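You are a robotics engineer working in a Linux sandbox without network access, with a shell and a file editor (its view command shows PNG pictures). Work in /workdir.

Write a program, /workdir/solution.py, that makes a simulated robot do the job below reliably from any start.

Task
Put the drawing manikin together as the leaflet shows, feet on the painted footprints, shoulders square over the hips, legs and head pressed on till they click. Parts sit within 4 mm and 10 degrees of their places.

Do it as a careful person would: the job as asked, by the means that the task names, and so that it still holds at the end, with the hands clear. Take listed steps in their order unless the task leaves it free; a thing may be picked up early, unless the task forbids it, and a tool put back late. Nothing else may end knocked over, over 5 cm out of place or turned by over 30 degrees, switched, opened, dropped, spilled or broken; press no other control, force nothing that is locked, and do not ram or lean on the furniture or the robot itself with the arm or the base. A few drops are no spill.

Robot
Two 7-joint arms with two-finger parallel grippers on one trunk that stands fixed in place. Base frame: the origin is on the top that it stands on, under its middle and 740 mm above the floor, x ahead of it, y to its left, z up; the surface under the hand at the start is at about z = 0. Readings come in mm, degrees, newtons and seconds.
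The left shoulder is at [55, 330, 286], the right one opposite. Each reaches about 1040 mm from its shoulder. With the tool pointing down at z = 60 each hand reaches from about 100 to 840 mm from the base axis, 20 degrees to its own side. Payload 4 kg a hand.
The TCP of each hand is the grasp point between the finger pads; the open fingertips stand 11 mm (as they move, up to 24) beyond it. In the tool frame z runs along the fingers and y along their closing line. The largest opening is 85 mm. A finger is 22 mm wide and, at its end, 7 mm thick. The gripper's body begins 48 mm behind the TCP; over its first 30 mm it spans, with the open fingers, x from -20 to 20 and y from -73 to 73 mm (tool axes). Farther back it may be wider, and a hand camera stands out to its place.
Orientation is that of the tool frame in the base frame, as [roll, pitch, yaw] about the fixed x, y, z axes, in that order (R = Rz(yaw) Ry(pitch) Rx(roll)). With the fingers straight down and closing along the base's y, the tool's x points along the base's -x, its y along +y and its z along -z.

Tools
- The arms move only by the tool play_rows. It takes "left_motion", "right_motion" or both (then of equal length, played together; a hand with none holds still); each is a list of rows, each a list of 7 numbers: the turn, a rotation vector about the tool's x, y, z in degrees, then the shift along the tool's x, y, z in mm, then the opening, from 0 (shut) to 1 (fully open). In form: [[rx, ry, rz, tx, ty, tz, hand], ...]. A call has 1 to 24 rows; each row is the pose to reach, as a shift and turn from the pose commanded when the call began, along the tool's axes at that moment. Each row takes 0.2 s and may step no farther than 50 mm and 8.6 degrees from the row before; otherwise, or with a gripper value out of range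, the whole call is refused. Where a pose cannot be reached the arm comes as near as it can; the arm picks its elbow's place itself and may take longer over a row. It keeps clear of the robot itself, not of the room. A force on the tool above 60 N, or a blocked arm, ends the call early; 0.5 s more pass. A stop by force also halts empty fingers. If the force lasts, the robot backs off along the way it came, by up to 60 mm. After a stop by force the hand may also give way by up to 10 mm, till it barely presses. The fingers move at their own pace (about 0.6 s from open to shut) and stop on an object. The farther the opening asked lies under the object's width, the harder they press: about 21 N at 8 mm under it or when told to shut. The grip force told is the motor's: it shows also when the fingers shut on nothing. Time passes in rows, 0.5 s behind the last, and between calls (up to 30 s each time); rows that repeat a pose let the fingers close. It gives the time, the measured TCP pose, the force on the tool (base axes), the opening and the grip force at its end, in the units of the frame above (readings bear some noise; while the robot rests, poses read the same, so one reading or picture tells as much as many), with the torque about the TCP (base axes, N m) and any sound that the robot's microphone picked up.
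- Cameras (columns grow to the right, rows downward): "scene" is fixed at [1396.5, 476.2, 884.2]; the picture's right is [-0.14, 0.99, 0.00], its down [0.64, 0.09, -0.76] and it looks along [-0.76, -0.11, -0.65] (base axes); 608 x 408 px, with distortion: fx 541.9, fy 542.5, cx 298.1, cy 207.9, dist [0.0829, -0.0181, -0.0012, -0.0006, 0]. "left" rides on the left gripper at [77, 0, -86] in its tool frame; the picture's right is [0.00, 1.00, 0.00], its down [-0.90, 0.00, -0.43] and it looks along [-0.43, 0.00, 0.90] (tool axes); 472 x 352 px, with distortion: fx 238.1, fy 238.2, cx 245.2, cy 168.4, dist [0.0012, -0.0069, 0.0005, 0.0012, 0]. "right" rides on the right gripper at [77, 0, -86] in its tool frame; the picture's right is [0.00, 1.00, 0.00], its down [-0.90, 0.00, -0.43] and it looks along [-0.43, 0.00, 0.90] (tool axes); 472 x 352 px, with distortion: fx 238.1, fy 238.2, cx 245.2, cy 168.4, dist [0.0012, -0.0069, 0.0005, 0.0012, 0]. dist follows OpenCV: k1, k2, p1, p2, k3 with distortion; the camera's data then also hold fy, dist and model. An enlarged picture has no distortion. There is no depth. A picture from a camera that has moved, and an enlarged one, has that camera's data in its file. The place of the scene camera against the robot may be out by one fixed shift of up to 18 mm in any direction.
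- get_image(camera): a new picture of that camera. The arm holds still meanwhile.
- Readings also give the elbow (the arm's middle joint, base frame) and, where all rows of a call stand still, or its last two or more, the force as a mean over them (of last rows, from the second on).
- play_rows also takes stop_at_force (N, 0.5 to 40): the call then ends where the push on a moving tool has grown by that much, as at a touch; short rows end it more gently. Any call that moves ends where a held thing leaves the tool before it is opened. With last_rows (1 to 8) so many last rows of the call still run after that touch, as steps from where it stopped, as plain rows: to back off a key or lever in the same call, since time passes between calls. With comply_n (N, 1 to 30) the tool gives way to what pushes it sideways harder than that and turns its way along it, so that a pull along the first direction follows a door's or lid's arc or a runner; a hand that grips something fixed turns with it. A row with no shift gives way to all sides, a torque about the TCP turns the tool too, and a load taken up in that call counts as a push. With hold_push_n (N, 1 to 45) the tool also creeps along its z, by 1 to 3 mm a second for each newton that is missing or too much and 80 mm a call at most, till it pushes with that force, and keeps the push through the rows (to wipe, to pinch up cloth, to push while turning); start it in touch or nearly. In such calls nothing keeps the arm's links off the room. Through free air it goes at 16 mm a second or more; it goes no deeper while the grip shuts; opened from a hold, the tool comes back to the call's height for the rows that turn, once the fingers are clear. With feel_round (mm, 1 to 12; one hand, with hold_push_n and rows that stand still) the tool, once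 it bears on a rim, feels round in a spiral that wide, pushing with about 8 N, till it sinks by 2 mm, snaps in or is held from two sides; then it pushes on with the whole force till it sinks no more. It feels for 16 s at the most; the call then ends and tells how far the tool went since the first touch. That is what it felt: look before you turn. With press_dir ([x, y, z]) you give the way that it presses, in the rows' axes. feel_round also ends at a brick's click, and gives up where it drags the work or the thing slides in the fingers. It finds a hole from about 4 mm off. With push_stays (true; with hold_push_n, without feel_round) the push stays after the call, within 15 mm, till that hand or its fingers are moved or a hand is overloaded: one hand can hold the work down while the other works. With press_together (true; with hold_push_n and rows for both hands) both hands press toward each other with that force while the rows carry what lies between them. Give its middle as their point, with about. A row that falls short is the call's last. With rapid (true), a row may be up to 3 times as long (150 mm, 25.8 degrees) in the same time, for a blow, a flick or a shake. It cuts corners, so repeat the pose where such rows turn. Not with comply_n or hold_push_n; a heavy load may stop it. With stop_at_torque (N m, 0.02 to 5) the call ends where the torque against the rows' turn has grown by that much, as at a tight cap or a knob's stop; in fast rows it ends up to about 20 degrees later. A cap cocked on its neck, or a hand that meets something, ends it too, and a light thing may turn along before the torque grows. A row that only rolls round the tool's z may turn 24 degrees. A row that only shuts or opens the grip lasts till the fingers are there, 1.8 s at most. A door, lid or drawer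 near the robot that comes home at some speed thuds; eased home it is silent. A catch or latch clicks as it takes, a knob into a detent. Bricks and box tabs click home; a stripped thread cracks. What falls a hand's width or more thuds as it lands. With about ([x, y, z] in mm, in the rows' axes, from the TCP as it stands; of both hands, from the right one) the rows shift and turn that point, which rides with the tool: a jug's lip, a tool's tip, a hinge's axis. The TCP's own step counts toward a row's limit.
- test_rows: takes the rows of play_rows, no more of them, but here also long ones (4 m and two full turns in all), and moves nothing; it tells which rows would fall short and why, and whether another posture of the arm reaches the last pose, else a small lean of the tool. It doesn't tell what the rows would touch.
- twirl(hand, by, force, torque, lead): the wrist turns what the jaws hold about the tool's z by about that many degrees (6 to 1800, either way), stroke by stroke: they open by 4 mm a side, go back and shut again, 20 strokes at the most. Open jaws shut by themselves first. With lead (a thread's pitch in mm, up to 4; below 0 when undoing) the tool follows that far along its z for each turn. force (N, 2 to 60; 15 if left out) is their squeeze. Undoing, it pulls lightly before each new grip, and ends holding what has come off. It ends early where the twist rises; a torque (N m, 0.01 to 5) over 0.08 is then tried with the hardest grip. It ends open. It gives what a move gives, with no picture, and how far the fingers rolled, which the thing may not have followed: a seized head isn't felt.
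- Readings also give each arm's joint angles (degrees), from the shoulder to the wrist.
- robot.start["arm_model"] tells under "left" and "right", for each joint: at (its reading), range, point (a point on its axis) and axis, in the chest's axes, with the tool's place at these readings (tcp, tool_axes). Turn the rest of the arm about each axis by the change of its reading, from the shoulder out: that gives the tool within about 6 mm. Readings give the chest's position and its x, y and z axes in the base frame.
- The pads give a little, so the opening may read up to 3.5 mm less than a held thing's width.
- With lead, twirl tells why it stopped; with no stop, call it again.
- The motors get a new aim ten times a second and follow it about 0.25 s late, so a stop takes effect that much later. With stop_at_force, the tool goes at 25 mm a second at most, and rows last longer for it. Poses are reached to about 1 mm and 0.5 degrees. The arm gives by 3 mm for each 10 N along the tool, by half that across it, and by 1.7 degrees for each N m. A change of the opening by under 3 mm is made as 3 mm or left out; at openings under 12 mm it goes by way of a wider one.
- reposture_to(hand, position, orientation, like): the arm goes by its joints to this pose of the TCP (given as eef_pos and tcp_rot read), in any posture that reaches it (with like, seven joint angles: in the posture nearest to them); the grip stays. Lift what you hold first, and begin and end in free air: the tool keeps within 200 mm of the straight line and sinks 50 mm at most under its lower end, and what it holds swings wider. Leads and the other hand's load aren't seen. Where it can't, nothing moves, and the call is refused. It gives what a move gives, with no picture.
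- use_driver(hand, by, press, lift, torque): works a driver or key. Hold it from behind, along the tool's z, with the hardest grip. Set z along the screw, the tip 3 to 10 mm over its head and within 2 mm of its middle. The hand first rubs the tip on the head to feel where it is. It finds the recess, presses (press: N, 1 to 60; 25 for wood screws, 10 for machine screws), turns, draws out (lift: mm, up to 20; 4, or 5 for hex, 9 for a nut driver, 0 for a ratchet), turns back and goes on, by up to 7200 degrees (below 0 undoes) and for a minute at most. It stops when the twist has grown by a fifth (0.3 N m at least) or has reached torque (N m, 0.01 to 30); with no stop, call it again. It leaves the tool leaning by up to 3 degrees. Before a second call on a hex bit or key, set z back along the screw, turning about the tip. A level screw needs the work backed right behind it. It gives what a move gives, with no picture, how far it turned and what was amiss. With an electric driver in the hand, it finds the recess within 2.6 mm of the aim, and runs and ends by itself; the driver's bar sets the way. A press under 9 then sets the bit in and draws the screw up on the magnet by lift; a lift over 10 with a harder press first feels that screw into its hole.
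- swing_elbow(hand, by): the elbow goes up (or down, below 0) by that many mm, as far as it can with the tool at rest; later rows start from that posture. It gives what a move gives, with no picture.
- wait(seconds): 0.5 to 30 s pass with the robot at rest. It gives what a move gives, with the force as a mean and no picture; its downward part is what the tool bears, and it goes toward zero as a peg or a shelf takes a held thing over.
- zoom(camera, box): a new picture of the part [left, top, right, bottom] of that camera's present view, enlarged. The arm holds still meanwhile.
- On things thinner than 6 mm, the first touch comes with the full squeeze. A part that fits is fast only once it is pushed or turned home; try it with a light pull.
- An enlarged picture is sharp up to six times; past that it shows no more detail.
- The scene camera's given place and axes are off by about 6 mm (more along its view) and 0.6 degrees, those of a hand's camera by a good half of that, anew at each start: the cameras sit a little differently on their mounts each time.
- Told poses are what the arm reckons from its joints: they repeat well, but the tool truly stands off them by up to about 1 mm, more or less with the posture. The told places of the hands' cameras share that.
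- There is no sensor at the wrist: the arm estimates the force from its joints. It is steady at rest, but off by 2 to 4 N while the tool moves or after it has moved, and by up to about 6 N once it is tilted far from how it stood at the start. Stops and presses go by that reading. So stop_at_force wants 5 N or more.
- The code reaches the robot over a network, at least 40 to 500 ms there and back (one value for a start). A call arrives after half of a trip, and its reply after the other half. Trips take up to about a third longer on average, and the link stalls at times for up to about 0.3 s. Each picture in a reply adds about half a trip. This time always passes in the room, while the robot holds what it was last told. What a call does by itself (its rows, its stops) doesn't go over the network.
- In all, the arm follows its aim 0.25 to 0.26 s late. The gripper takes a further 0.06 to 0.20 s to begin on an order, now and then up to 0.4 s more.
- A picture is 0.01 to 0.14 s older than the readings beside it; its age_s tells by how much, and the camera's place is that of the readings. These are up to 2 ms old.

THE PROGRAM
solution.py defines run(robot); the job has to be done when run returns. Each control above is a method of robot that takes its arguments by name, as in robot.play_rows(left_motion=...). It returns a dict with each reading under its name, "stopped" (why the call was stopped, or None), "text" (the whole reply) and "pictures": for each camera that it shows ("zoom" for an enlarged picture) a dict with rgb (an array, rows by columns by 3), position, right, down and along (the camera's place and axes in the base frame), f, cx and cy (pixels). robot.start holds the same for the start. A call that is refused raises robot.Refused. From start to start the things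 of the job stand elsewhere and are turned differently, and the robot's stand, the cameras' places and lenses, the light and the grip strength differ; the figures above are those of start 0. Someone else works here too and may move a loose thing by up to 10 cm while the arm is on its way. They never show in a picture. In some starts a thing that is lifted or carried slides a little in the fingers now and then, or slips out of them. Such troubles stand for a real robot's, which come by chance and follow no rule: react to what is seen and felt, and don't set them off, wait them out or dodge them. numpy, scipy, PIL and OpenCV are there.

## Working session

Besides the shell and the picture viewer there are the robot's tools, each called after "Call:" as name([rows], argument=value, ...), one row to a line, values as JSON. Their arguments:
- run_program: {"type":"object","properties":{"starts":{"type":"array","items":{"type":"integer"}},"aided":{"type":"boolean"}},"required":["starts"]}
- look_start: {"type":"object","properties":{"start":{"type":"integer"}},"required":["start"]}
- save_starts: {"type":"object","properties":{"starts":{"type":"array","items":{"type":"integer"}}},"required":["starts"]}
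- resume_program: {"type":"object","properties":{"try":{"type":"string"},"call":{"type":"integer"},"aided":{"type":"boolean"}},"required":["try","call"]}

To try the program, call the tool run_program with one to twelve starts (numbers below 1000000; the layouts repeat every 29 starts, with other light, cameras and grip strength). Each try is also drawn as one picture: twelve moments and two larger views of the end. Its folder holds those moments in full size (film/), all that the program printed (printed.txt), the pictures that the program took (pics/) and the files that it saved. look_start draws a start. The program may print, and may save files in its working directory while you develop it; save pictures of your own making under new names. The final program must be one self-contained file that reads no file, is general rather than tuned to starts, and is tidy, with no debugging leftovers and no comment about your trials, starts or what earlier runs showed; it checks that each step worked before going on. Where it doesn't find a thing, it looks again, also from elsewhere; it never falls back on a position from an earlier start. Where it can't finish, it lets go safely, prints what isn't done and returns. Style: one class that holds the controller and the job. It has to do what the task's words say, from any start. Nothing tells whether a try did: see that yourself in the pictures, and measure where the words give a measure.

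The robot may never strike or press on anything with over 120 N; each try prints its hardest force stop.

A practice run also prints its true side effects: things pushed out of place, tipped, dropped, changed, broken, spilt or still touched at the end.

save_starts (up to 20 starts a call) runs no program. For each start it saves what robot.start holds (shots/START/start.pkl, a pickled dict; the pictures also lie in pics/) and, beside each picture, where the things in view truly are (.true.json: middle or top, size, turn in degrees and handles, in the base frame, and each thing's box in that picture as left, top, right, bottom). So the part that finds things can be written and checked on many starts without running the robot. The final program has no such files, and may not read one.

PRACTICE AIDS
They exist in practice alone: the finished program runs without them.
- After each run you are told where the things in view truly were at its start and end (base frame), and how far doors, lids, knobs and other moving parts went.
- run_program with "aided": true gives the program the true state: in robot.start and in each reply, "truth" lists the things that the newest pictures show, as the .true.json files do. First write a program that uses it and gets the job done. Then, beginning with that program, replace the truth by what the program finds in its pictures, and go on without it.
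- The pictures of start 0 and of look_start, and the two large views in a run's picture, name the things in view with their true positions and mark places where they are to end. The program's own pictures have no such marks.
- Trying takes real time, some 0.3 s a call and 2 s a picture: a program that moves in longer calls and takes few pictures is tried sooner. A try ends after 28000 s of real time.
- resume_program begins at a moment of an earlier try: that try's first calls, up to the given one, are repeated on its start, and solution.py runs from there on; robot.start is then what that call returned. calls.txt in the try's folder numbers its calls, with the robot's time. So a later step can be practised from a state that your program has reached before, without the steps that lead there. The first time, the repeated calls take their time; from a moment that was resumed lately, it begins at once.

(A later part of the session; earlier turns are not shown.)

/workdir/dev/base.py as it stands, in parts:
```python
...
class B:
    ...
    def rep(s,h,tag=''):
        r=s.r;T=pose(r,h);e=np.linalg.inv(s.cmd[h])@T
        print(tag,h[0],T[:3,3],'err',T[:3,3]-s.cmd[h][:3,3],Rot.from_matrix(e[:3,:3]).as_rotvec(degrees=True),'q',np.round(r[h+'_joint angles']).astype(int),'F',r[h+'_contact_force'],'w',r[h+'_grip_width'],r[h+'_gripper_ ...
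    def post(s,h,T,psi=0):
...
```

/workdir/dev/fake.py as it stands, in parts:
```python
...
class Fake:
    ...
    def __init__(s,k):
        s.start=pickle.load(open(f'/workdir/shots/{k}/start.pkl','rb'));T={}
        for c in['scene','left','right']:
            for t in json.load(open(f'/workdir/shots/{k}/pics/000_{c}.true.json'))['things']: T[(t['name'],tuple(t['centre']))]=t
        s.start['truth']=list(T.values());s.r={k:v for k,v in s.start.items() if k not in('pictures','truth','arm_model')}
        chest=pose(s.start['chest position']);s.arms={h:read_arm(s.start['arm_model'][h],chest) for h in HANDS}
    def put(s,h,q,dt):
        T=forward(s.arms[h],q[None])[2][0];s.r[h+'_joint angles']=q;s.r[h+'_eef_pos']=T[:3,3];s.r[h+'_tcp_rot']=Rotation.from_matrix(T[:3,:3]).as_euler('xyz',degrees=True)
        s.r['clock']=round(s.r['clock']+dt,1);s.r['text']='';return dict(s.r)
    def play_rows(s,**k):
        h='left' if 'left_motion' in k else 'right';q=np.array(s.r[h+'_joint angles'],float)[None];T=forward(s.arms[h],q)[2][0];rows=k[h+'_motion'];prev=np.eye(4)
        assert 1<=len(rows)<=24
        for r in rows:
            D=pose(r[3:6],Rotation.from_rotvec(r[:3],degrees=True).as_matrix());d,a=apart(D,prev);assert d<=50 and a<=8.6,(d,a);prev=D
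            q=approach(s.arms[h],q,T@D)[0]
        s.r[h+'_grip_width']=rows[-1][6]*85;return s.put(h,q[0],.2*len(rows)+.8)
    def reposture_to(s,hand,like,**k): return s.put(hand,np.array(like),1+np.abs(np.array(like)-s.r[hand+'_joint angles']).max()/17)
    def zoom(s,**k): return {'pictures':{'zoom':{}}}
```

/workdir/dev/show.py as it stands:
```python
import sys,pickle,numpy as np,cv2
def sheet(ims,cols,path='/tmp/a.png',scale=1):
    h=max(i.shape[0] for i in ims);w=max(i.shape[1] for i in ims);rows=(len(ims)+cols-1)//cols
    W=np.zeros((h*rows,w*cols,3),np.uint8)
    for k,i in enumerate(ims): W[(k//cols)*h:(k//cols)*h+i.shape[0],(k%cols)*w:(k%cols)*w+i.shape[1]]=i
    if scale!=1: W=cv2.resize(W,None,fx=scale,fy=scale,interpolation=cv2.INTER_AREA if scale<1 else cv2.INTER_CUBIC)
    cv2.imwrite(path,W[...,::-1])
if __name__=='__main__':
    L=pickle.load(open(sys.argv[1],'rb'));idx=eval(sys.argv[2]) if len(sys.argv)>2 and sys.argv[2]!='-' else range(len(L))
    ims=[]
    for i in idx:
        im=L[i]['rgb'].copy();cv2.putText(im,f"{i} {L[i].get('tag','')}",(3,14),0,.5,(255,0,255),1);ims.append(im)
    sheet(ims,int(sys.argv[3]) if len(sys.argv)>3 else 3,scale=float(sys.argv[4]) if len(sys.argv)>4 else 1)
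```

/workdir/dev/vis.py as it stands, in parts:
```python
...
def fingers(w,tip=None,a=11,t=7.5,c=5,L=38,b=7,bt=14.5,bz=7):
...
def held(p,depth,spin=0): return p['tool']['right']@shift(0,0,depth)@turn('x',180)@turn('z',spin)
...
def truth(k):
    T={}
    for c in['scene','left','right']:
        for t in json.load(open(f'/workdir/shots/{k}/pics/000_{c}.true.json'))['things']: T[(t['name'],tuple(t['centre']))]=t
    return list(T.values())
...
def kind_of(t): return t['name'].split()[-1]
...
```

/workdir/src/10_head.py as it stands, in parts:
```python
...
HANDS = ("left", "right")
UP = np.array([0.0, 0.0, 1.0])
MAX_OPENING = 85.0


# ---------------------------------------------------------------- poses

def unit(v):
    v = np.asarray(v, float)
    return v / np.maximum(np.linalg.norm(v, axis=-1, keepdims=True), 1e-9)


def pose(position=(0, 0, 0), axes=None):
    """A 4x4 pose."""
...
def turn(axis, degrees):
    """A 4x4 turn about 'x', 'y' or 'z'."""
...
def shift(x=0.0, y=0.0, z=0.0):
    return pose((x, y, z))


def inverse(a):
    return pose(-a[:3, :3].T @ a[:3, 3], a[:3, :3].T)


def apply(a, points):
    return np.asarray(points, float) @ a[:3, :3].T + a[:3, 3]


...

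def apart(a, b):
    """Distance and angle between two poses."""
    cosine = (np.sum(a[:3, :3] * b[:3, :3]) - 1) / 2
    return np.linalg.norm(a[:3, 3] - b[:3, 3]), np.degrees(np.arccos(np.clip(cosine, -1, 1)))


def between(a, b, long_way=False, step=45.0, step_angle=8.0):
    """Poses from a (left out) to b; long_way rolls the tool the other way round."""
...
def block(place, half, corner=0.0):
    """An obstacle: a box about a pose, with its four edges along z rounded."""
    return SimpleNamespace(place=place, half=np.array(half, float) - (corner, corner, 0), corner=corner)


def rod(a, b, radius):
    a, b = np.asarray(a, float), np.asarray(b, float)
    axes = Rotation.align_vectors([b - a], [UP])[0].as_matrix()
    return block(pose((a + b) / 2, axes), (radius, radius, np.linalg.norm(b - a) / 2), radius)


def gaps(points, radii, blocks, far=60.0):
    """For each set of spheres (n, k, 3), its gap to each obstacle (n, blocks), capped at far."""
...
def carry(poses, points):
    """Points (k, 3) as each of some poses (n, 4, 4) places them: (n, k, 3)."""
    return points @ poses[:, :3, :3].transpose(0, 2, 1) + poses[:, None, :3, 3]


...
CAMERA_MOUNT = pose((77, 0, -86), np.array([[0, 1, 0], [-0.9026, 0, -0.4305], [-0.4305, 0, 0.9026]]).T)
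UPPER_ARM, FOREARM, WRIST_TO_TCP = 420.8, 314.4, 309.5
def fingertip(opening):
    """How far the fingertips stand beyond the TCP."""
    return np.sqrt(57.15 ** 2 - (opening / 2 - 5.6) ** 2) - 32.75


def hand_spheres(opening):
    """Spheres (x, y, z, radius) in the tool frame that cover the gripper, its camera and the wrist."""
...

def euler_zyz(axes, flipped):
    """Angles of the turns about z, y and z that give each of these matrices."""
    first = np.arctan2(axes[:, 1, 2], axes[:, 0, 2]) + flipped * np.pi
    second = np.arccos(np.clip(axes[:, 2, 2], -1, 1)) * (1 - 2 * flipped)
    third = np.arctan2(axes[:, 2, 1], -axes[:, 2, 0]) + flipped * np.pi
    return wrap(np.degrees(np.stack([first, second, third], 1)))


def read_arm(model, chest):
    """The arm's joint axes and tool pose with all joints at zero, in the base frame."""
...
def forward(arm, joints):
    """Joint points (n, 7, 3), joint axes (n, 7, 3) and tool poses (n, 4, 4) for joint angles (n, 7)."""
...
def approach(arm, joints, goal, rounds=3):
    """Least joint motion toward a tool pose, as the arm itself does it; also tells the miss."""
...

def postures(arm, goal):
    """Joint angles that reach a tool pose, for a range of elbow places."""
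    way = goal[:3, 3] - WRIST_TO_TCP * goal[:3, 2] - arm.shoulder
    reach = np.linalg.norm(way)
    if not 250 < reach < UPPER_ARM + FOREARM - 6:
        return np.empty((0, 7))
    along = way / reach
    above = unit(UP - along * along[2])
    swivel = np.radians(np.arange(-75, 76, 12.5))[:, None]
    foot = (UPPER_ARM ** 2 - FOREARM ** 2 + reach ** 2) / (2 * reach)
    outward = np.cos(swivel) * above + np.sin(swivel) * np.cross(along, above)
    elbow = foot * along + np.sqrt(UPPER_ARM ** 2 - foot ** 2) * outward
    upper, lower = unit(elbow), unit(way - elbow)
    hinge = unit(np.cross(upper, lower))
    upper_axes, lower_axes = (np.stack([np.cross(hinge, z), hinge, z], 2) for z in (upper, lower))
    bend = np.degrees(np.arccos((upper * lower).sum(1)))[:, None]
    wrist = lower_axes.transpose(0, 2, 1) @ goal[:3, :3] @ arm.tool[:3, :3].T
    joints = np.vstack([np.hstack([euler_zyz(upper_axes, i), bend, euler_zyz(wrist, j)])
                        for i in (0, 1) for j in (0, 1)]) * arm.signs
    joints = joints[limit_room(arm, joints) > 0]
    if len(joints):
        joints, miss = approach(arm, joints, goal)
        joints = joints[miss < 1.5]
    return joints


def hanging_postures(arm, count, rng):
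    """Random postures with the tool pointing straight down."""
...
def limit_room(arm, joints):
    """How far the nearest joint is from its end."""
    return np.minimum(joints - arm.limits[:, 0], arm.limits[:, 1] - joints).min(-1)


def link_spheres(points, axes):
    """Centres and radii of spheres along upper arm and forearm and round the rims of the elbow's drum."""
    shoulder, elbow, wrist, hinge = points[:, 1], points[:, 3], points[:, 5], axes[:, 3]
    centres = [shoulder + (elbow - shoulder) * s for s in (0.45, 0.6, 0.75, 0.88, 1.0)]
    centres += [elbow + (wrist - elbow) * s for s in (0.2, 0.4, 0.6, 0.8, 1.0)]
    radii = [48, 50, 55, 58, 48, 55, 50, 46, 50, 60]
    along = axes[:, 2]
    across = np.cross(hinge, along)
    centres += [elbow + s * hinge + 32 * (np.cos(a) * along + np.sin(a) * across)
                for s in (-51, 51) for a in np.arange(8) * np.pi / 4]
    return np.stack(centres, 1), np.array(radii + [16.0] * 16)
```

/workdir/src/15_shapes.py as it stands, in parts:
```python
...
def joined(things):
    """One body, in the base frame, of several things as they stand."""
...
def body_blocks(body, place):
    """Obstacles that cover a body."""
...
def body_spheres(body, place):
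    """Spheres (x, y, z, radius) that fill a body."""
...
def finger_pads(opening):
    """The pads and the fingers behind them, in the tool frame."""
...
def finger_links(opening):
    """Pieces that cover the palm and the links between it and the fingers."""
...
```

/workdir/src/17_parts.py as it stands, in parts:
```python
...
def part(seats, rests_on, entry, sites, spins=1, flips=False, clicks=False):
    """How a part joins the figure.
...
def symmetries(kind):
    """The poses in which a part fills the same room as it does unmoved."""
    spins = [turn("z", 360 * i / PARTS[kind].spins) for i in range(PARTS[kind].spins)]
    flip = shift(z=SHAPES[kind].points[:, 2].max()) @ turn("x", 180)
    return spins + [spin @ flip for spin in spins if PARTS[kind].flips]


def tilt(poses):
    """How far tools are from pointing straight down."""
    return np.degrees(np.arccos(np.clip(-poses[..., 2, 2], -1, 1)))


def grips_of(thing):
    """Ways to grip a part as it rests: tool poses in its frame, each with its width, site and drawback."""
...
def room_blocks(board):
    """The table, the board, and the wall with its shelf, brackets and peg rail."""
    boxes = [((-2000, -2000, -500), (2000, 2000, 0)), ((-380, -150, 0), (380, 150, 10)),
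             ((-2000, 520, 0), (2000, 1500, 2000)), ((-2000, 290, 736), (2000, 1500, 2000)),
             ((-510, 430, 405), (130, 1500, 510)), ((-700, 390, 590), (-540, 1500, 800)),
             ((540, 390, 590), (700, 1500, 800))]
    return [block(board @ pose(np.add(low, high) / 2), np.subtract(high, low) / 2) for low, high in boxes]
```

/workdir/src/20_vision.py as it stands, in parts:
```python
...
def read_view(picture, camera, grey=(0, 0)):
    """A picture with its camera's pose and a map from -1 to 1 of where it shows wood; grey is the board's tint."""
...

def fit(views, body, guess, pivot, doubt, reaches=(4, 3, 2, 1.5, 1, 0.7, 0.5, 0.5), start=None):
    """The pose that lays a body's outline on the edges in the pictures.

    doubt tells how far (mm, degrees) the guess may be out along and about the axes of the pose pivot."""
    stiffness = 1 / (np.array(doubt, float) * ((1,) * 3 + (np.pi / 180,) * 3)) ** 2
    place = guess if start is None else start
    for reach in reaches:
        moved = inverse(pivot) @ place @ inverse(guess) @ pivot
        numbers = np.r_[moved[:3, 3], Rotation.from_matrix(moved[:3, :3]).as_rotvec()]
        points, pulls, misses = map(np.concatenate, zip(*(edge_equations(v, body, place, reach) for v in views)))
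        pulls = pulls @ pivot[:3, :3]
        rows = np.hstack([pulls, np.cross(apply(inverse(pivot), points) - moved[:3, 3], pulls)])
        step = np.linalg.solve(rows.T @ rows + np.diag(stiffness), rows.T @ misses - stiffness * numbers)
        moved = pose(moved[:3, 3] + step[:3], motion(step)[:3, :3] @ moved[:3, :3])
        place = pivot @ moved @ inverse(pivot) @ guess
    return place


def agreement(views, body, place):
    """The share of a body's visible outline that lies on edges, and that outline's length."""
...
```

View /tmp/a.png

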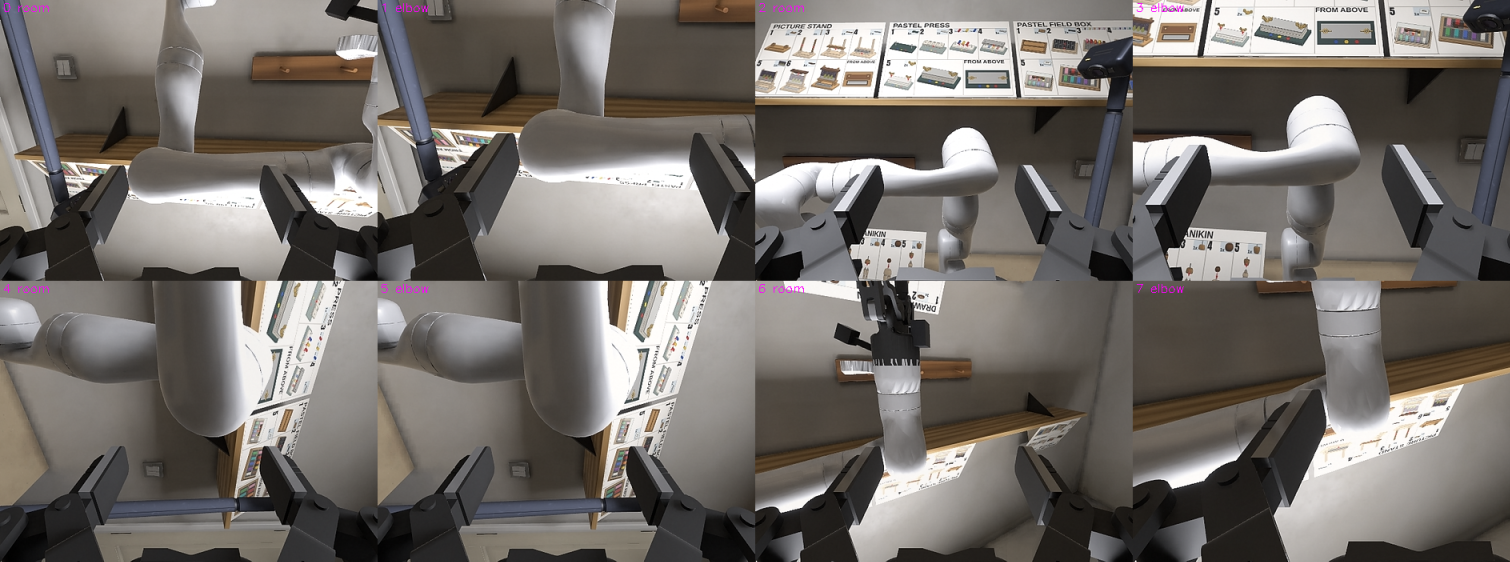

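```bash
cd /workdir; sed -i 's/radii = \[48, 50, 55, 58, 48, 55, 50, 46, 50, 60\]/radii = [48, 50, 55, 58, 48, 55, 50, 46, 50, 55]/' src/10_head.py
cat > src/30_motion.py <<'E'


# ---------------------------------------------------------------- the controller and the job

class ManikinBuilder:
    """Finds the parts, takes them one by one and seats them. A step that fails raises RuntimeError."""

    def __init__(self, robot):
        self.robot = robot
        self.readings = dict(robot.start)
        chest = pose(robot.start["chest position"], np.array(robot.start["chest axes"]).T)
        self.arms = {hand: read_arm(robot.start["arm_model"][hand], chest) for hand in HANDS}
        self.opening = {hand: MAX_OPENING for hand in HANDS}
        self.mount = {hand: CAMERA_MOUNT for hand in HANDS}
        self.grey = {}
        self.board = None
        self.loose = []
        self.figure = []
        self.held = None

    # ------------------------------------------------------------ readings

    def call(self, name, **arguments):
        """Calls the robot, and keeps track of its readings and of the part that it holds."""
        reply = getattr(self.robot, name)(**arguments)
        self.readings.update(reply)
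        if self.held is not None:
            self.held.place = self.tool(self.held.hand) @ self.held.hold
        return reply

    def tool(self, hand):
        axes = Rotation.from_euler("xyz", self.readings[hand + "_tcp_rot"], degrees=True).as_matrix()
        return pose(self.readings[hand + "_eef_pos"], axes)

    def joints(self, hand):
        return np.array(self.readings[hand + "_joint angles"], float)

    def width(self, hand):
        return float(self.readings[hand + "_grip_width"])

    def force(self, hand):
        return np.array(self.readings[hand + "_contact_force"], float)

    def check_grip(self):
        """Gives up the held part if the fingers have lost it."""
        if self.held is not None and self.width(self.held.hand) < 5:
            lost, self.held = self.held, None
            raise RuntimeError(f"the {lost.kind} has left the fingers")

    # ------------------------------------------------------------ clearance

    def robot_blocks(self, hand):
        """The trunk, both arms' pedestals and the other arm."""
        other = HANDS[1 - HANDS.index(hand)]
        points, _, tools = forward(self.arms[other], self.joints(other)[None])
        blocks = [rod((0, 0, -50), (0, 0, 80), 65), rod((0, 0, 0), (0, 0, 1000), 38)]
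        blocks += [rod(arm.shoulder * (1, 1, 0), arm.shoulder + 60 * UP, 60) for arm in self.arms.values()]
        chain = [points[0, 1], points[0, 3], points[0, 5], apply(tools[0], (0, 0, -140))]
        blocks += [rod(a - 55 * unit(b - a), b + 55 * unit(b - a), 70) for a, b in zip(chain, chain[1:])]
        return blocks + [block(tools[0] @ shift(22, 0, -80), (92, 80, 105), 40)]

    def obstacles(self, hand, but=None):
        """All that a hand has to keep clear of."""
        blocks = self.robot_blocks(hand) + room_blocks(self.board)
        for thing in self.loose + self.figure:
            if thing is not but:
                blocks += body_blocks(SHAPES[thing.kind], thing.place)
        return blocks

    def moving_spheres(self, hand, opening=None):
        """Spheres that cover the hand, as it is and as it is to open, and what it holds."""
        spheres = [hand_spheres(self.width(hand))]
        if opening is not None:
            spheres.append(hand_spheres(opening))
        if self.held is not None and self.held.hand == hand:
            spheres.append(body_spheres(SHAPES[self.held.kind], self.held.hold))
        return np.vstack(spheres)

    def room(self, hand, joints, blocks, spheres):
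        """For each posture, its gap to each obstacle and, last, a measure of its joints' way to their ends."""
        arm = self.arms[hand]
        points, axes, tools = forward(arm, joints)
        on_links, radii = link_spheres(points, axes)
        found = gaps(np.concatenate([carry(tools, spheres[:, :3]), on_links], 1), np.r_[spheres[:, 3], radii], blocks)
        return np.column_stack([found, np.minimum(5 * (limit_room(arm, joints) - 3), 60)])

    def path_room(self, hand, joints, path, blocks, spheres):
        """The room (steps, n, obstacles) along a path of rows from each posture, and the postures at its end."""
        traced, reached = [joints], [np.ones(len(joints), bool)]
        for goal in path:
            joints, miss = approach(self.arms[hand], joints, goal, 2)
            traced.append(joints)
            reached.append(reached[-1] & (miss < 2.5))
        room = self.room(hand, np.vstack(traced), blocks, spheres).reshape(len(traced), len(joints), -1)
        room[~np.array(reached)] = -1e3
        return room, joints

    def path_test(self, hand, stops, blocks, spheres, then=None):
        """A function that tells, for postures at the first of some poses, whether rows lead through the rest."""
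        path = [p for a, b in zip(stops, stops[1:]) for p in between(a, b, step=30)]

        def passable(joints):
            room, ends = self.path_room(hand, joints, path, blocks, spheres)
            fit = (room[:, :, :-1].min((0, 2)) > -0.5) & (room[:, :, -1].min(0) > 5)
            return fit & then(ends) if then and fit.any() else fit
        return passable

    @staticmethod
    def roomy(room, tight_start=True, tight_end=True):
        """Whether paths keep a margin, which may dwindle only toward an end that is tight anyway."""
        wanted, ramp = np.full(room.shape, 10.0), np.arange(len(room))[:, None, None]
        if tight_start:
            wanted = np.minimum(wanted, room[0] - 1.5 + ramp)
        if tight_end:
            wanted = np.minimum(wanted, np.maximum(room[-1], 2.0) - 1 + ramp[::-1])
        return (room >= wanted).all((0, 2))

    # ------------------------------------------------------------ planning

    def lifted(self, hand, tool, height):
        """The tool pose raised to a height and drawn to where the arm reaches it."""
        result = tool.copy()
        result[2, 3] = max(tool[2, 3], height)
        way = result[:3, 3] - WRIST_TO_TCP * result[:3, 2] - self.arms[hand].shoulder
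        out = np.linalg.norm(way[:2])
        farthest = np.sqrt(max(700.0 ** 2 - way[2] ** 2, 1.0))
        if height > tool[2, 3] and out > farthest:
            result[:2, 3] -= way[:2] * (1 - farthest / out)
        return result

    def safe_height(self, spheres, *tools):
        """The tool's height at which it passes over any loose part, wherever that may have been put."""
        tops = [apply(t.place, SHAPES[t.kind].points)[:, 2].max() for t in self.loose
                if t.kind in PARTS and t.kind != "arm"]
        hanging = max((spheres[:, 3] - spheres[:, :3] @ tool[2, :3]).max() for tool in tools)
        return max(tops + [50]) + 12 + hanging

    def can_sweep(self, hand, a, b, blocks, spheres):
        """Whether the joints can turn evenly from one posture to another, the tool near its straight line."""
        sweep = np.linspace(a, b, int(np.abs(b - a).max() / 3) + 3)
        places = forward(self.arms[hand], sweep)[2][:, :3, 3]
        straight = np.linspace(places[0], places[-1], len(places))
        return (np.linalg.norm(places - straight, axis=1).max() < 150
                and places[:, 2].min() > straight[:, 2].min() - 30
                and self.roomy(self.room(hand, sweep, blocks, spheres)[:, None], tight_end=False)[0])

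    def find_detour(self, hand, start, goals, blocks, spheres):
        """Postures that lead from one to any of some others, by way of a roadmap of random ones."""
        nodes = hanging_postures(self.arms[hand], 9000, np.random.default_rng(1))
        nodes = nodes[self.room(hand, nodes, blocks, spheres).min(1) >= 16][:900]
        nodes = np.vstack([start, goals, nodes])
        weighted = nodes * (1, 2, 0.7, 1, 0.4, 0.5, 0.25)
        lengths = cdist(weighted, weighted)
        cost = np.where(lengths < np.sort(lengths, 1)[:, [min(30, len(nodes) - 1)]], lengths + 15, 0)
        cost, sound = np.maximum(cost, cost.T), set()
        for _ in range(150):
            total, before = dijkstra(cost, indices=0, return_predecessors=True)
            route = [1 + int(np.argmin(total[1:len(goals) + 1]))]
            if not np.isfinite(total[route[0]]):
                return None
            while route[0]:
                route.insert(0, before[route[0]])
            for i, j in set(zip(route, route[1:])) - sound:
                if self.can_sweep(hand, nodes[i], nodes[j], blocks, spheres):
                    sound.add((i, j))
                else:
                    cost[i, j] = cost[j, i] = 0
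            if sound.issuperset(zip(route, route[1:])):
                return self.straighten(hand, nodes[route], blocks, spheres)
        return None

    def straighten(self, hand, route, blocks, spheres):
        """A route of postures without needless stops or wrist turns; its start is left out."""
        even = route.copy()
        even[:, 6] = np.linspace(route[0, 6], route[-1, 6], len(route))
        if all(self.can_sweep(hand, a, b, blocks, spheres) for a, b in zip(even, even[1:])):
            route = even
        kept = [0]
        while kept[-1] < len(route) - 1:
            kept.append(next(j for j in range(len(route) - 1, kept[-1], -1) if j == kept[-1] + 1
                             or self.can_sweep(hand, route[kept[-1]], route[j], blocks, spheres)))
        return list(route[kept[1:]])

    def plan_travel(self, hand, goal, then, spheres, effort):
        """A way to a pose, as rows, postures and rows again, that leaves the arm fit for what follows.

        then(joints) tells for postures at the goal whether the next moves can be made from them.
        Effort 0 allows rows alone, 1 also one change of posture, 2 any detour."""
        start, now, blocks = self.tool(hand), self.joints(hand)[None], self.obstacles(hand)
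        ends = postures(self.arms[hand], goal)
        if not len(ends) or not (then(ends) & (self.room(hand, ends, blocks, spheres).min(1) > 1)).any():
            return None
        lowest = min(start[2, 3], goal[2, 3])
        if np.linalg.norm(goal[:2, 3] - start[:2, 3]) > 110:
            lowest = max(lowest, self.safe_height(spheres, start, goal))
        heights = [lowest] + [h for h in (130, 190, 250, 310, 370, 440) if h > lowest + 20]
        tops = [(self.lifted(hand, start, h), self.lifted(hand, goal, h)) for h in heights]
        for long_way in (False, True):
            for a, b in tops:
                path = between(start, a, step=35) + between(a, b, long_way) + between(b, goal, step=35)
                room, end = self.path_room(hand, now, path, blocks, spheres)
                if self.roomy(room)[0] and then(end)[0]:
                    return path, [], []
        open_ways = []
        for a, b in tops if effort else []:
            rise, sink = between(start, a, step=35), between(b, goal, step=35)
            room, top = self.path_room(hand, now, rise, blocks, spheres)
            options = postures(self.arms[hand], b)
            if not self.roomy(room)[0] or not len(options):
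                continue
            room, end = self.path_room(hand, options, sink, blocks, spheres)
            fit = self.roomy(room, tight_start=False) & then(end)
            options = options[fit]
            cost = np.abs(options - top).max(1) - 2 * room[0, fit].min(1) + np.abs(options[:, 4])
            for option in options[np.argsort(cost)]:
                if self.can_sweep(hand, top[0], option, blocks, spheres):
                    return rise, [option], sink
            if len(options) and effort > 1:
                open_ways.append((abs(b[2, 3] - 300), rise, top, options, sink))
        for _, rise, top, options, sink in sorted(open_ways, key=lambda way: way[0])[:3]:
            route = self.find_detour(hand, top, options, blocks, spheres)
            if route:
                return rise, route, sink
        return None

    # ------------------------------------------------------------ motion

    def play(self, hand, path, opening=None, **options):
        """Plays tool poses as rows, with the fingers going to an opening in mm. Returns the last reply."""
        if opening is not None:
            self.opening[hand] = opening
        grip = float(np.clip(self.opening[hand] / MAX_OPENING, 0, 1))
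        start = self.tool(hand)
        size = int(np.ceil(len(path) / np.ceil(len(path) / 24)))
        for first in range(0, len(path), size):
            steps = [inverse(start) @ goal for goal in path[first:first + size]]
            rows = [[*Rotation.from_matrix(s[:3, :3]).as_rotvec(degrees=True).tolist(), *s[:3, 3].tolist(), grip]
                    for s in steps]
            reply = self.call("play_rows", **{hand + "_motion": rows}, **options)
            self.check_grip()
            start = start @ steps[-1]
            if reply["stopped"] or apart(self.tool(hand), start)[0] > 15:
                break
        return reply

    def line(self, hand, goal, step=45.0, opening=None, **options):
        return self.play(hand, between(self.tool(hand), goal, step=step), opening, **options)

    def set_grip(self, hand, opening):
        return self.play(hand, [self.tool(hand)], opening)

    def follow(self, hand, path, opening=None):
        """Plays a path, if it moves at all, and lets the arm settle. Tells whether the tool is at its end."""
        path = [p for p, q in zip(path, [self.tool(hand)] + path) if max(apart(p, q)) > 0.3]
        if not path and opening in (None, self.opening[hand]):
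            return True
        path = path or [self.tool(hand)]
        reply = self.play(hand, path + path[-1:], opening)
        distance, angle = apart(self.tool(hand), path[-1])
        return not reply["stopped"] and distance < 4 and angle < 2

    def reposture(self, hand, joints):
        """Turns the joints to a posture. Tells whether they got there."""
        goal = forward(self.arms[hand], joints[None])[2][0]
        orientation = Rotation.from_matrix(goal[:3, :3]).as_euler("xyz", degrees=True)
        try:
            reply = self.call("reposture_to", hand=hand, position=goal[:3, 3].tolist(),
                              orientation=orientation.tolist(), like=joints.tolist())
        except self.robot.Refused:
            return False
        self.check_grip()
        return not reply["stopped"] and np.abs(self.joints(hand) - joints).max() < 5

    def travel(self, hand, goal, then=None, opening=None, effort=2):
        """Takes the tool to a pose round everything known. Tells whether it got there."""
        then = then or (lambda joints: np.ones(len(joints), bool))
        for _ in range(4):
            way = self.plan_travel(hand, goal, then, self.moving_spheres(hand, opening), effort)
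            if way is None:
                return False
            first, route, last = way
            if (self.follow(hand, first, opening) and all(self.reposture(hand, joints) for joints in route)
                    and self.follow(hand, last) and then(self.joints(hand)[None])[0]):
                return True
        return False

    def visit(self, hand, goals, then=None, opening=None):
        """Goes to the first of some poses that takes the least effort; then(goal) gives the test for it."""
        return any(self.travel(hand, goal, then and then(goal), opening, effort)
                   for effort in range(3) for goal in goals)

    def stand_off(self, hand, near, then, opening=None):
        """Goes beside and above a pose, for a first look at what lies there."""
        blocks, spheres = self.obstacles(hand), self.moving_spheres(hand, opening)
        height = max(self.safe_height(spheres, near), near[2, 3] + 15)
        side = np.copysign(45, (self.arms[hand].shoulder - near[:3, 3]) @ near[:3, 1])
        goals = [self.lifted(hand, near @ shift(y=y), height) for y in (side, -side, 0)] + [near]
        if not self.visit(hand, goals, lambda goal: self.path_test(hand, [goal, near], blocks, spheres, then), opening):
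            raise RuntimeError("the arm finds no way there")
E
cat > src/40_look.py <<'E'

    # ------------------------------------------------------------ looking

    def look(self, hand, points=None, margin=0.0):
        """A view from a hand's camera, enlarged to some points with so many mm round them."""
        whole = self.robot.start["pictures"][hand]
        size = np.array(whole["rgb"].shape[1::-1], float)
        low, high = np.zeros(2), size
        if points is not None:
            local = apply(inverse(self.tool(hand) @ self.mount[hand]), np.reshape(points, (-1, 3)))
            scale = whole["f"] / np.maximum(local[:, 2:], 30)
            pixels = local[:, :2] * scale + (whole["cx"], whole["cy"])
            low = np.clip((pixels - margin * scale).min(0), 0, size - 30)
            high = np.clip((pixels + margin * scale).max(0), low + 30, size)
        picture = self.call("zoom", camera=hand, box=[*low.tolist(), *high.tolist()])["pictures"]["zoom"]
        view = read_view(picture, self.tool(hand) @ self.mount[hand], self.grey.get(hand, (0, 0)))
        view.hiders = [(shape(self.width(h)), self.tool(h), 1.0) for h in HANDS for shape in (finger_pads, finger_links)]
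        view.load = [] if self.held is None else [(SHAPES[self.held.kind], self.held.place, 1.5)]
        return view

    def amid(self, views, things):
        """The views, with all that is known to be there hiding these things."""
        others = [(SHAPES[t.kind], t.place, 1.5) for t in self.loose + self.figure if not any(t is s for s in things)]
        carried = any(t is self.held for t in things)
        return [SimpleNamespace(**{**vars(v), "hiders": v.hiders + others + ([] if carried else v.load)}) for v in views]

    def measure(self, views, things, pivot, doubt, reach=4.0):
        """The motion that brings things from where they are thought to be to where the views show them.

        Also tells the share of their outline that agrees with the views then."""
        views, body = self.amid(views, things), joined(things)
        moved = fit(views, body, np.eye(4), pivot, doubt, reach)
        share, length = agreement(views, body, moved)
        return moved, share * min(length / 30, 1)

    def calibrate(self, hand):
        """Finds where the hand's camera sits, from the finger pads that it sees."""
        width, tool = self.width(hand), self.tool(hand)
        views = [self.look(hand, apply(tool, (0, side * (width / 2 + 5), fingertip(width) - 15)), 30) for side in (-1, 1)]
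        for view in views:
            view.camera, view.hiders = CAMERA_MOUNT, [(finger_links(width), np.eye(4), 1.0)]
        pads = finger_pads(width)
        starts = [shift(x, y) for x in (-4, 0, 4) for y in (-4, 0, 4)]
        places = [fit(views, pads, np.eye(4), CAMERA_MOUNT, (4, 4, 4, 0.01, 0.01, 0.01), 5, start) for start in starts]
        shares = [agreement(views, pads, place)[0] for place in places]
        if max(shares) > 0.5:
            self.mount[hand] = inverse(places[np.argmax(shares)]) @ CAMERA_MOUNT
        return max(shares)

    def face(self, hand, target, distance, turned_from=None):
        """Brings a hand's camera to where it sees a point from above, from some way off."""
        goals = [pose(target) @ turn("z", yaw) @ turn("y", 180 + lean) @ CAMERA_MOUNT[:3, :3].T.dot(np.eye(3, 4)).T.dot(np.eye(3, 4))
                 for yaw in range(0, 360, 30) for lean in (0, 20, -15)]
E
python3 - <<'E'
p='/workdir/src/40_look.py';s=open(p).read()
s=s[:s.index('    def face(')]+'''    def face(self, hand, target, distance):
        """Brings a hand's camera to where it sees a point from above. Tells whether it got there."""
        aim = apply(CAMERA_MOUNT, (0, -0.1 * distance, distance))
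        goals = [pose(target) @ turn("z", yaw) @ turn("y", 180 + lean) @ pose(-aim)
                 for yaw in range(0, 360, 30) for lean in (0, -18, 18)]
        goals = [goal for goal in goals if len(postures(self.arms[hand], goal))]
        goals.sort(key=lambda goal: np.dot(apart(self.tool(hand), goal), (1, 3)) + 3 * tilt(goal))
        return self.visit(hand, goals[:10], opening=MAX_OPENING)
'''
open(p,'w').write(s)
p='/workdir/src/20_vision.py';s=open(p).read()
s=s.replace('''def fit(views, body, guess, pivot, doubt, reaches=(4, 3, 2, 1.5, 1, 0.7, 0.5, 0.5), start=None):
    """The pose that lays a body's outline on the edges in the pictures.
''','''def fit(views, body, guess, pivot, doubt, widest=4.0, start=None):
    """The pose that lays a body's outline on the edges in the pictures, sought at first so many mm round it.
''').replace("    for reach in reaches:\n        moved","    for reach in [*np.geomspace(widest, 0.5, int(3 * np.log(widest / 0.5)) + 2), 0.5]:\n        moved")
open(p,'w').write(s)
E
cat > src/50_job.py <<'E'

    # ------------------------------------------------------------ choosing a grip

    @staticmethod
    def pick_stops(grip):
        """The tool's poses before, at and after taking a part."""
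        return [grip @ shift(z=-70), grip, shift(z=35) @ grip]

    @staticmethod
    def put_stops(goal, hold):
        """The tool's poses before, just above, at and after setting a part down."""
        tool = goal.place @ inverse(hold)
        above = shift(z=goal.entry + 4) @ tool
        return [shift(*goal.aside, 22) @ above, above, tool, tool @ shift(z=-55)]

    def choose_grip(self, thing, goals, hand):
        """The grip that serves best to take a part to one of some goals, or None."""
        arm, grips = self.arms[hand], grips_of(thing)
        blocks, own = self.obstacles(hand, but=thing), body_blocks(SHAPES[thing.kind], thing.place)
        picks = np.array([thing.place @ grip.tool for grip in grips]).reshape(-1, 4, 4)
        usable, widths = within_reach(arm, picks), np.array([grip.width for grip in grips])
        for width in set(widths[usable]):
            some = usable & (widths == width)
            usable[some] = ((hand_gap(picks[some], jaws(width, PICK_PLAY), blocks) > 1.2)
                            & (hand_gap(picks[some], hand_spheres(width + PICK_PLAY), own) > 1))
        grips, picks = [grip for grip, good in zip(grips, usable) if good], picks[usable]
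        if not grips:
            return None
        puts = np.array([goal.place for goal in goals])[None] @ np.array([grip.tool for grip in grips])[:, None]
        costs = ((np.array([grip.drawback for grip in grips]) + tilt(picks) + turning(self.tool(hand), picks) / 10)[:, None]
                 + 1.3 * tilt(puts) + turning(picks[:, None], puts) / 10 + [goal.drawback for goal in goals])
        costs[(tilt(puts) > 93) | ~within_reach(arm, puts)] = np.inf
        known = {}

        def entries(stops, spheres):
            key = np.round(stops[1], 1).tobytes()
            if key not in known:
                joints = postures(arm, stops[0]) if hand_gap(np.array(stops), spheres, blocks).min() > 0.8 else []
                known[key] = joints[self.path_test(hand, stops, blocks, spheres)(joints)] if len(joints) else []
            return known[key]

        best, least, tried = None, np.inf, 0
        for i, j in zip(*np.unravel_index(np.argsort(costs, None)[:6000], costs.shape)):
            if costs[i, j] >= least or tried > 60:
                break
            first = entries(self.pick_stops(picks[i]), jaws(grips[i].width, PICK_PLAY))
            then = len(first) and entries(self.put_stops(goals[j], inverse(grips[i].tool)), jaws(grips[i].width, PUT_PLAY))
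            if len(first) and len(then):
                ways = cdist(self.joints(hand)[None] * JOINT_COSTS, first * JOINT_COSTS, "chebyshev").T
                cost = costs[i, j] + (ways + cdist(first * JOINT_COSTS, then * JOINT_COSTS, "chebyshev")).min()
                cost += 40 / min(len(first), len(then))
                tried += 1
                if cost < least:
                    best, least = SimpleNamespace(**vars(grips[i]), hand=hand, cost=cost), cost
        return best

    def choose_goal(self, goals):
        """The goal to which the held part can best be taken."""
        hand, hold = self.held.hand, self.held.hold
        blocks, spheres = self.obstacles(hand), jaws(self.width(hand), PUT_PLAY)
        best, least = None, np.inf
        for goal in goals:
            stops = self.put_stops(goal, hold)
            joints = postures(self.arms[hand], stops[0]) if tilt(stops[0]) < 100 else []
            joints = joints[self.path_test(hand, stops, blocks, spheres)(joints)] if len(joints) else []
            if len(joints):
                cost = np.abs((joints - self.joints(hand)) * JOINT_COSTS).max(1).min() + 40 / len(joints)
                cost += 1.3 * tilt(stops[0]) + goal.drawback
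                if cost < least:
                    best, least = goal, cost
        return best

    # ------------------------------------------------------------ taking a part

    def confirm(self, views, thing):
        """Sets a resting thing's place right from views of it."""
        pivot = pose(apply(thing.place, SHAPES[thing.kind].points.mean(0)))
        upright = abs(thing.place[2, 2]) > 0.99 and thing.kind != "arm"
        doubt = (5, 5, 0.8, 0.2, 0.2, 8) if upright else (5, 5, 1.5, 3, 3, 6)
        moved, share = self.measure(views, [thing], pivot, doubt, 6)
        if share < 0.45:
            raise RuntimeError(f"the {thing.kind} is not where it was")
        thing.place = moved @ thing.place

    def pick(self, thing, grip):
        """Takes a part and lifts it."""
        hand, opening, spheres = grip.hand, grip.width + PICK_PLAY, jaws(grip.width, PICK_PLAY)

        def plan():
            stops = self.pick_stops(thing.place @ grip.tool)
            return stops, self.path_test(hand, stops, self.obstacles(hand, but=thing), spheres)

        stops, passable = plan()
        self.stand_off(hand, stops[0], passable, opening)
        views = [self.look(hand, apply(thing.place, SHAPES[thing.kind].points), 20)]
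        self.confirm(views, thing)
        stops, passable = plan()
        if not self.travel(hand, stops[0], passable, opening):
            raise RuntimeError(f"the hand can't get at the {thing.kind}")
        views.append(self.look(hand, apply(thing.place, SHAPES[thing.kind].points), 8))
        self.confirm(views, thing)
        stops, passable = plan()
        path = between(self.tool(hand), stops[1] @ shift(z=-55), step=5)
        self.play(hand, path + between(path[-1], stops[1], step=5), stop_at_force=9)
        if apart(self.tool(hand), stops[1])[0] > 2.5:
            self.line(hand, stops[0], step=20)
            raise RuntimeError(f"the hand met something on its way to the {thing.kind}")
        self.set_grip(hand, 0)
        if not -5 < self.width(hand) - grip.width < 2.5:
            self.set_grip(hand, opening)
            self.line(hand, stops[0], step=20)
            raise RuntimeError(f"the fingers missed the {thing.kind}")
        hold = inverse(self.tool(hand)) @ thing.place
        thing.hand, thing.site = hand, grip.site
        thing.hold = shift(y=-(hold @ grip.site)[1, 3]) @ hold
        self.loose, self.held = [t for t in self.loose if t is not thing], thing
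        self.line(hand, stops[2], step=8)

    def measure_hold(self, view):
        """Sets right how the held part sits in the fingers."""
        thing, tool = self.held, self.tool(self.held.hand)
        pivot = pose((thing.place @ thing.site)[:3, 3], tool[:3, :3])
        moved, share = self.measure([view], [thing], pivot, (2, 0.4, 0.7, 1, 3, 3), 3)
        if share < 0.45:
            raise RuntimeError(f"can't tell how the {thing.kind} sits in the fingers")
        thing.place = moved @ thing.place
        thing.hold = inverse(tool) @ thing.place

    # ------------------------------------------------------------ seating a part

    def seat_goals(self, kind):
        """The poses in which the next part of a kind may be seated."""
        goals, plinth = [], self.figure[0].place
        for seat in PARTS[kind].seats:
            if not any(t.kind == kind and t.seat is seat for t in self.figure):
                aside = 12 * unit(plinth[:2, :2] @ seat[:2, 3])
                goals += [SimpleNamespace(place=plinth @ seat @ same, seat=seat, same=same, entry=PARTS[kind].entry,
                                          aside=aside, drawback=0) for same in symmetries(kind)]
        return goals

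    def measure_support(self, views, kind, seat):
        """Sets the figure's place right from views of the parts that show where a seat is."""
        support = [t for t in self.figure if t.kind in PARTS[kind].rests_on]
        moved, share = self.measure(views, support, self.figure[0].place @ seat, (3, 3, 0.7, 0.3, 0.3, 3))
        if share < 0.45:
            raise RuntimeError(f"the seat of the {kind} is not where it was")
        for thing in self.figure:
            thing.place = moved @ thing.place

    def support_points(self, kind, seat):
        points = joined([t for t in self.figure if t.kind in PARTS[kind].rests_on]).points
        return points[points[:, 2] > (self.figure[0].place @ seat)[2, 3] - 40]

    def seat(self):
        """Seats the held part on the figure and lets go of it."""
        thing, hand = self.held, self.held.hand
        goal = self.choose_goal(self.seat_goals(thing.kind))
        if goal is None:
            raise RuntimeError(f"the {thing.kind} can't be seated from this grip")
        spheres = jaws(self.width(hand), PUT_PLAY)

        def plan():
            goal.place = self.figure[0].place @ goal.seat @ goal.same
            stops = self.put_stops(goal, thing.hold)
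            return stops, self.path_test(hand, stops, self.obstacles(hand), spheres)

        stops, passable = plan()
        self.stand_off(hand, stops[0], passable)
        self.measure_hold(self.look(hand, apply(thing.place, SHAPES[thing.kind].points), 6))
        views = [self.look(hand, self.support_points(thing.kind, goal.seat), 8)]
        self.measure_support(views, thing.kind, goal.seat)
        stops, passable = plan()
        if not self.travel(hand, stops[0], passable):
            raise RuntimeError(f"the {thing.kind} can't be brought over its seat")
        views.append(self.look(hand, np.vstack([self.support_points(thing.kind, goal.seat),
                                                apply(thing.place, SHAPES[thing.kind].points)]), 5))
        self.measure_hold(views[-1])
        self.measure_support(views, thing.kind, goal.seat)
        stops, passable = plan()
        self.insert(goal, stops)

    def insert(self, goal, stops):
        thing, hand = self.held, self.held.hand
        self.play(hand, between(self.tool(hand), stops[1], step=5) + [stops[1]], stop_at_force=8)
        self.line(hand, shift(z=-1) @ stops[2], step=2, stop_at_force=7)
        print("short", thing.place[2, 3] - goal.place[2, 3])
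        if PARTS[thing.kind].clicks:
            down = (-self.tool(hand)[2, :3]).tolist()
            self.play(hand, [self.tool(hand)] * 10, hold_push_n=22, press_dir=down)
            print("short after press", thing.place[2, 3] - goal.place[2, 3])
        self.held = None
        thing.seat, thing.place = goal.seat, self.figure[0].place @ goal.seat
        self.figure.append(thing)
        self.set_grip(hand, self.width(hand) + PUT_PLAY + 1)
        self.line(hand, self.tool(hand) @ shift(z=-55), step=15)
        self.set_grip(hand, 70)
        view = self.look(hand, np.vstack([self.support_points(thing.kind, goal.seat), apply(thing.place, SHAPES[thing.kind].points)]), 6)
        self.measure_support([view], thing.kind, goal.seat)
        moved, share = self.measure([view], [thing], thing.place, (0.4, 0.4, 5, 2, 2, 8))
        off = inverse(thing.place) @ moved @ thing.place
        print("seated", thing.kind, off[:3, 3], Rotation.from_matrix(off[:3, :3]).as_rotvec(degrees=True), share)
E
python3 - <<'E'
p='/workdir/src/10_head.py';s=open(p).read()
s=s.replace('''MAX_OPENING = 85.0
''','''MAX_OPENING = 85.0
PICK_PLAY, PUT_PLAY = 14.0, 6.0  # how much wider than a part the fingers open to take it and to leave it
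JOINT_COSTS = np.array([0.3, 0.3, 0.2, 0.1, 0.15, 0.1, 0.1])
''')
s=s.replace('''def apart(a, b):
    """Distance and angle between two poses."""
    cosine = (np.sum(a[:3, :3] * b[:3, :3]) - 1) / 2
    return np.linalg.norm(a[:3, 3] - b[:3, 3]), np.degrees(np.arccos(np.clip(cosine, -1, 1)))
''','''def turning(a, b):
    """The angles between poses."""
    cosine = (np.sum(a[..., :3, :3] * b[..., :3, :3], (-2, -1)) - 1) / 2
    return np.degrees(np.arccos(np.clip(cosine, -1, 1)))


def apart(a, b):
    """Distance and angle between two poses."""
    return np.linalg.norm(a[:3, 3] - b[:3, 3]), turning(a, b)
''')
s=s.replace('''def euler_zyz(''','''def jaws(width, play):
    """Spheres that cover the hand both on a part and opened round it."""
    return np.vstack([hand_spheres(width), hand_spheres(width + play)])


def hand_gap(tools, spheres, blocks):
    """For each tool pose, the least gap between the hand and some obstacles."""
    return gaps(carry(tools, spheres[:, :3]), spheres[:, 3], blocks, 5.0).min(1)


def euler_zyz(''')
s=s.replace('''def postures(arm, goal):
    """Joint angles that reach a tool pose, for a range of elbow places."""
    way = goal[:3, 3] - WRIST_TO_TCP * goal[:3, 2] - arm.shoulder
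    reach = np.linalg.norm(way)
    if not 250 < reach < UPPER_ARM + FOREARM - 6:
        return np.empty((0, 7))
''','''def within_reach(arm, tools):
    """Whether the wrist can get to where these tool poses need it."""
    reach = np.linalg.norm(tools[..., :3, 3] - WRIST_TO_TCP * tools[..., :3, 2] - arm.shoulder, axis=-1)
    return (reach > 250) & (reach < UPPER_ARM + FOREARM - 12)


def postures(arm, goal):
    """Joint angles that reach a tool pose, for a range of elbow places."""
    if not within_reach(arm, goal):
        return np.empty((0, 7))
    way = goal[:3, 3] - WRIST_TO_TCP * goal[:3, 2] - arm.shoulder
    reach = np.linalg.norm(way)
''')
open(p,'w').write(s)
E
python3 - <<'E'
import sys,json;sys.path.insert(0,'/workdir/dev')
from vis import *
for k in (0,6,10,12,8,2):
  for t in truth(k):
    if kind_of(t) in('arm','board','leaflet') and k in (0,6) or t['tilt']>5: print(k,t)
print(start(0).keys())
E
```

```text
0 {'name': 'manikin arm', 'centre': [549.0, 539.0, 81.0], 'size': [32.0, 19.0, 118.0], 'yaw': -135.0, 'tilt': 3, 'foot_top_z': [22.0, 141.0], 'box': [489, 192, 498, 199]}
0 {'name': 'manikin arm', 'centre': [592.0, 583.0, 81.0], 'size': [32.0, 19.0, 118.0], 'yaw': 45.0, 'tilt': 3, 'foot_top_z': [22.0, 141.0]}
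0 {'name': 'leaflet', 'centre': [272.0, 595.0, 133.0], 'size': [420.0, 193.0, 265.0], 'yaw': 41.0, 'tilt': 0, 'foot_top_z': [0.0, 265.0], 'box': [488, -17, 495, 2]}
0 {'name': 'manikin work board', 'centre': [450.0, 327.0, 68.0], 'size': [760.0, 300.0, 135.0], 'yaw': 45.0, 'tilt': 0, 'foot_top_z': [0.0, 135.0], 'box': [180, -19, 497, 269]}
6 {'name': 'waist ball', 'centre': [721.0, -327.0, 10.0], 'size': [28.0, 28.0, 20.0], 'yaw': -12.0, 'tilt': 180, 'foot_top_z': [0.0, 20.0], 'box': [253, 285, 265, 299]}
6 {'name': 'manikin arm', 'centre': [239.0, -229.0, 81.0], 'size': [32.0, 19.0, 118.0], 'yaw': -45.0, 'tilt': 3, 'foot_top_z': [22.0, 141.0], 'box': [332, 67, 387, 96]}
6 {'name': 'manikin arm', 'centre': [195.0, -185.0, 81.0], 'size': [32.0, 19.0, 118.0], 'yaw': 135.0, 'tilt': 3, 'foot_top_z': [22.0, 141.0], 'box': [389, 12, 449, 46]}
6 {'name': 'manikin work board', 'centre': [451.0, -327.0, 68.0], 'size': [760.0, 300.0, 135.0], 'yaw': 135.0, 'tilt': 0, 'foot_top_z': [0.0, 135.0], 'box': [89, -18, 496, 319]}
6 {'name': 'leaflet', 'centre': [305.0, -612.0, 133.0], 'size': [420.0, 193.0, 265.0], 'yaw': 138.0, 'tilt': 0, 'foot_top_z': [0.0, 265.0], 'box': [-5, -19, 217, 252]}
10 {'name': 'manikin chest', 'centre': [507.0, -114.0, 17.0], 'size': [57.0, 34.0, 73.0], 'yaw': -16.0, 'tilt': 85, 'foot_top_z': [-4.0, 38.0], 'box': [381, 102, 441, 149]}
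10 {'name': 'manikin leg', 'centre': [807.0, -639.0, 10.0], 'size': [23.0, 42.0, 139.0], 'yaw': 133.0, 'tilt': 88, 'foot_top_z': [-3.0, 24.0], 'box': [58, 252, 100, 292]}
10 {'name': 'manikin leg', 'centre': [758.0, -671.0, 10.0], 'size': [23.0, 42.0, 139.0], 'yaw': -50.0, 'tilt': 88, 'foot_top_z': [-3.0, 24.0], 'box': [40, 231, 91, 282]}
12 {'name': 'manikin hips', 'centre': [730.0, -605.0, 38.0], 'size': [54.0, 32.0, 62.0], 'yaw': 98.0, 'tilt': 24, 'foot_top_z': [-3.0, 79.0], 'box': [68, 238, 98, 273]}
12 {'name': 'manikin leg', 'centre': [845.0, -598.0, 20.0], 'size': [23.0, 42.0, 139.0], 'yaw': -136.0, 'tilt': 89, 'foot_top_z': [-2.0, 43.0]}
8 {'name': 'waist ball', 'centre': [641.0, -287.0, 13.0], 'size': [28.0, 28.0, 20.0], 'yaw': -89.0, 'tilt': 23, 'foot_top_z': [-4.0, 30.0], 'box': [280, 261, 292, 273]}
8 {'name': 'manikin neck', 'centre': [492.0, -103.0, 7.0], 'size': [15.0, 15.0, 12.0], 'yaw': -56.0, 'tilt': 90, 'foot_top_z': [-1.0, 16.0], 'box': [371, 211, 380, 220]}
2 {'name': 'manikin leg', 'centre': [11.0, 135.0, 20.0], 'size': [23.0, 42.0, 139.0], 'yaw': 113.0, 'tilt': 89, 'foot_top_z': [-2.0, 43.0]}
dict_keys(['stopped', 'text', 'clock', 'left_eef_pos', 'left_tcp_rot', 'left_contact_force', 'left_ft_torque', 'left_grip_width', 'left_gripper_force', 'left_joint angles', 'left_elbow', 'right_eef_pos', 'right_tcp_rot', 'right_contact_force', 'right_ft_torque', 'right_grip_width', 'right_gripper_force', 'right_joint angles', 'right_elbow', 'chest position', 'chest axes', 'pictures', 'arm_model'])
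```

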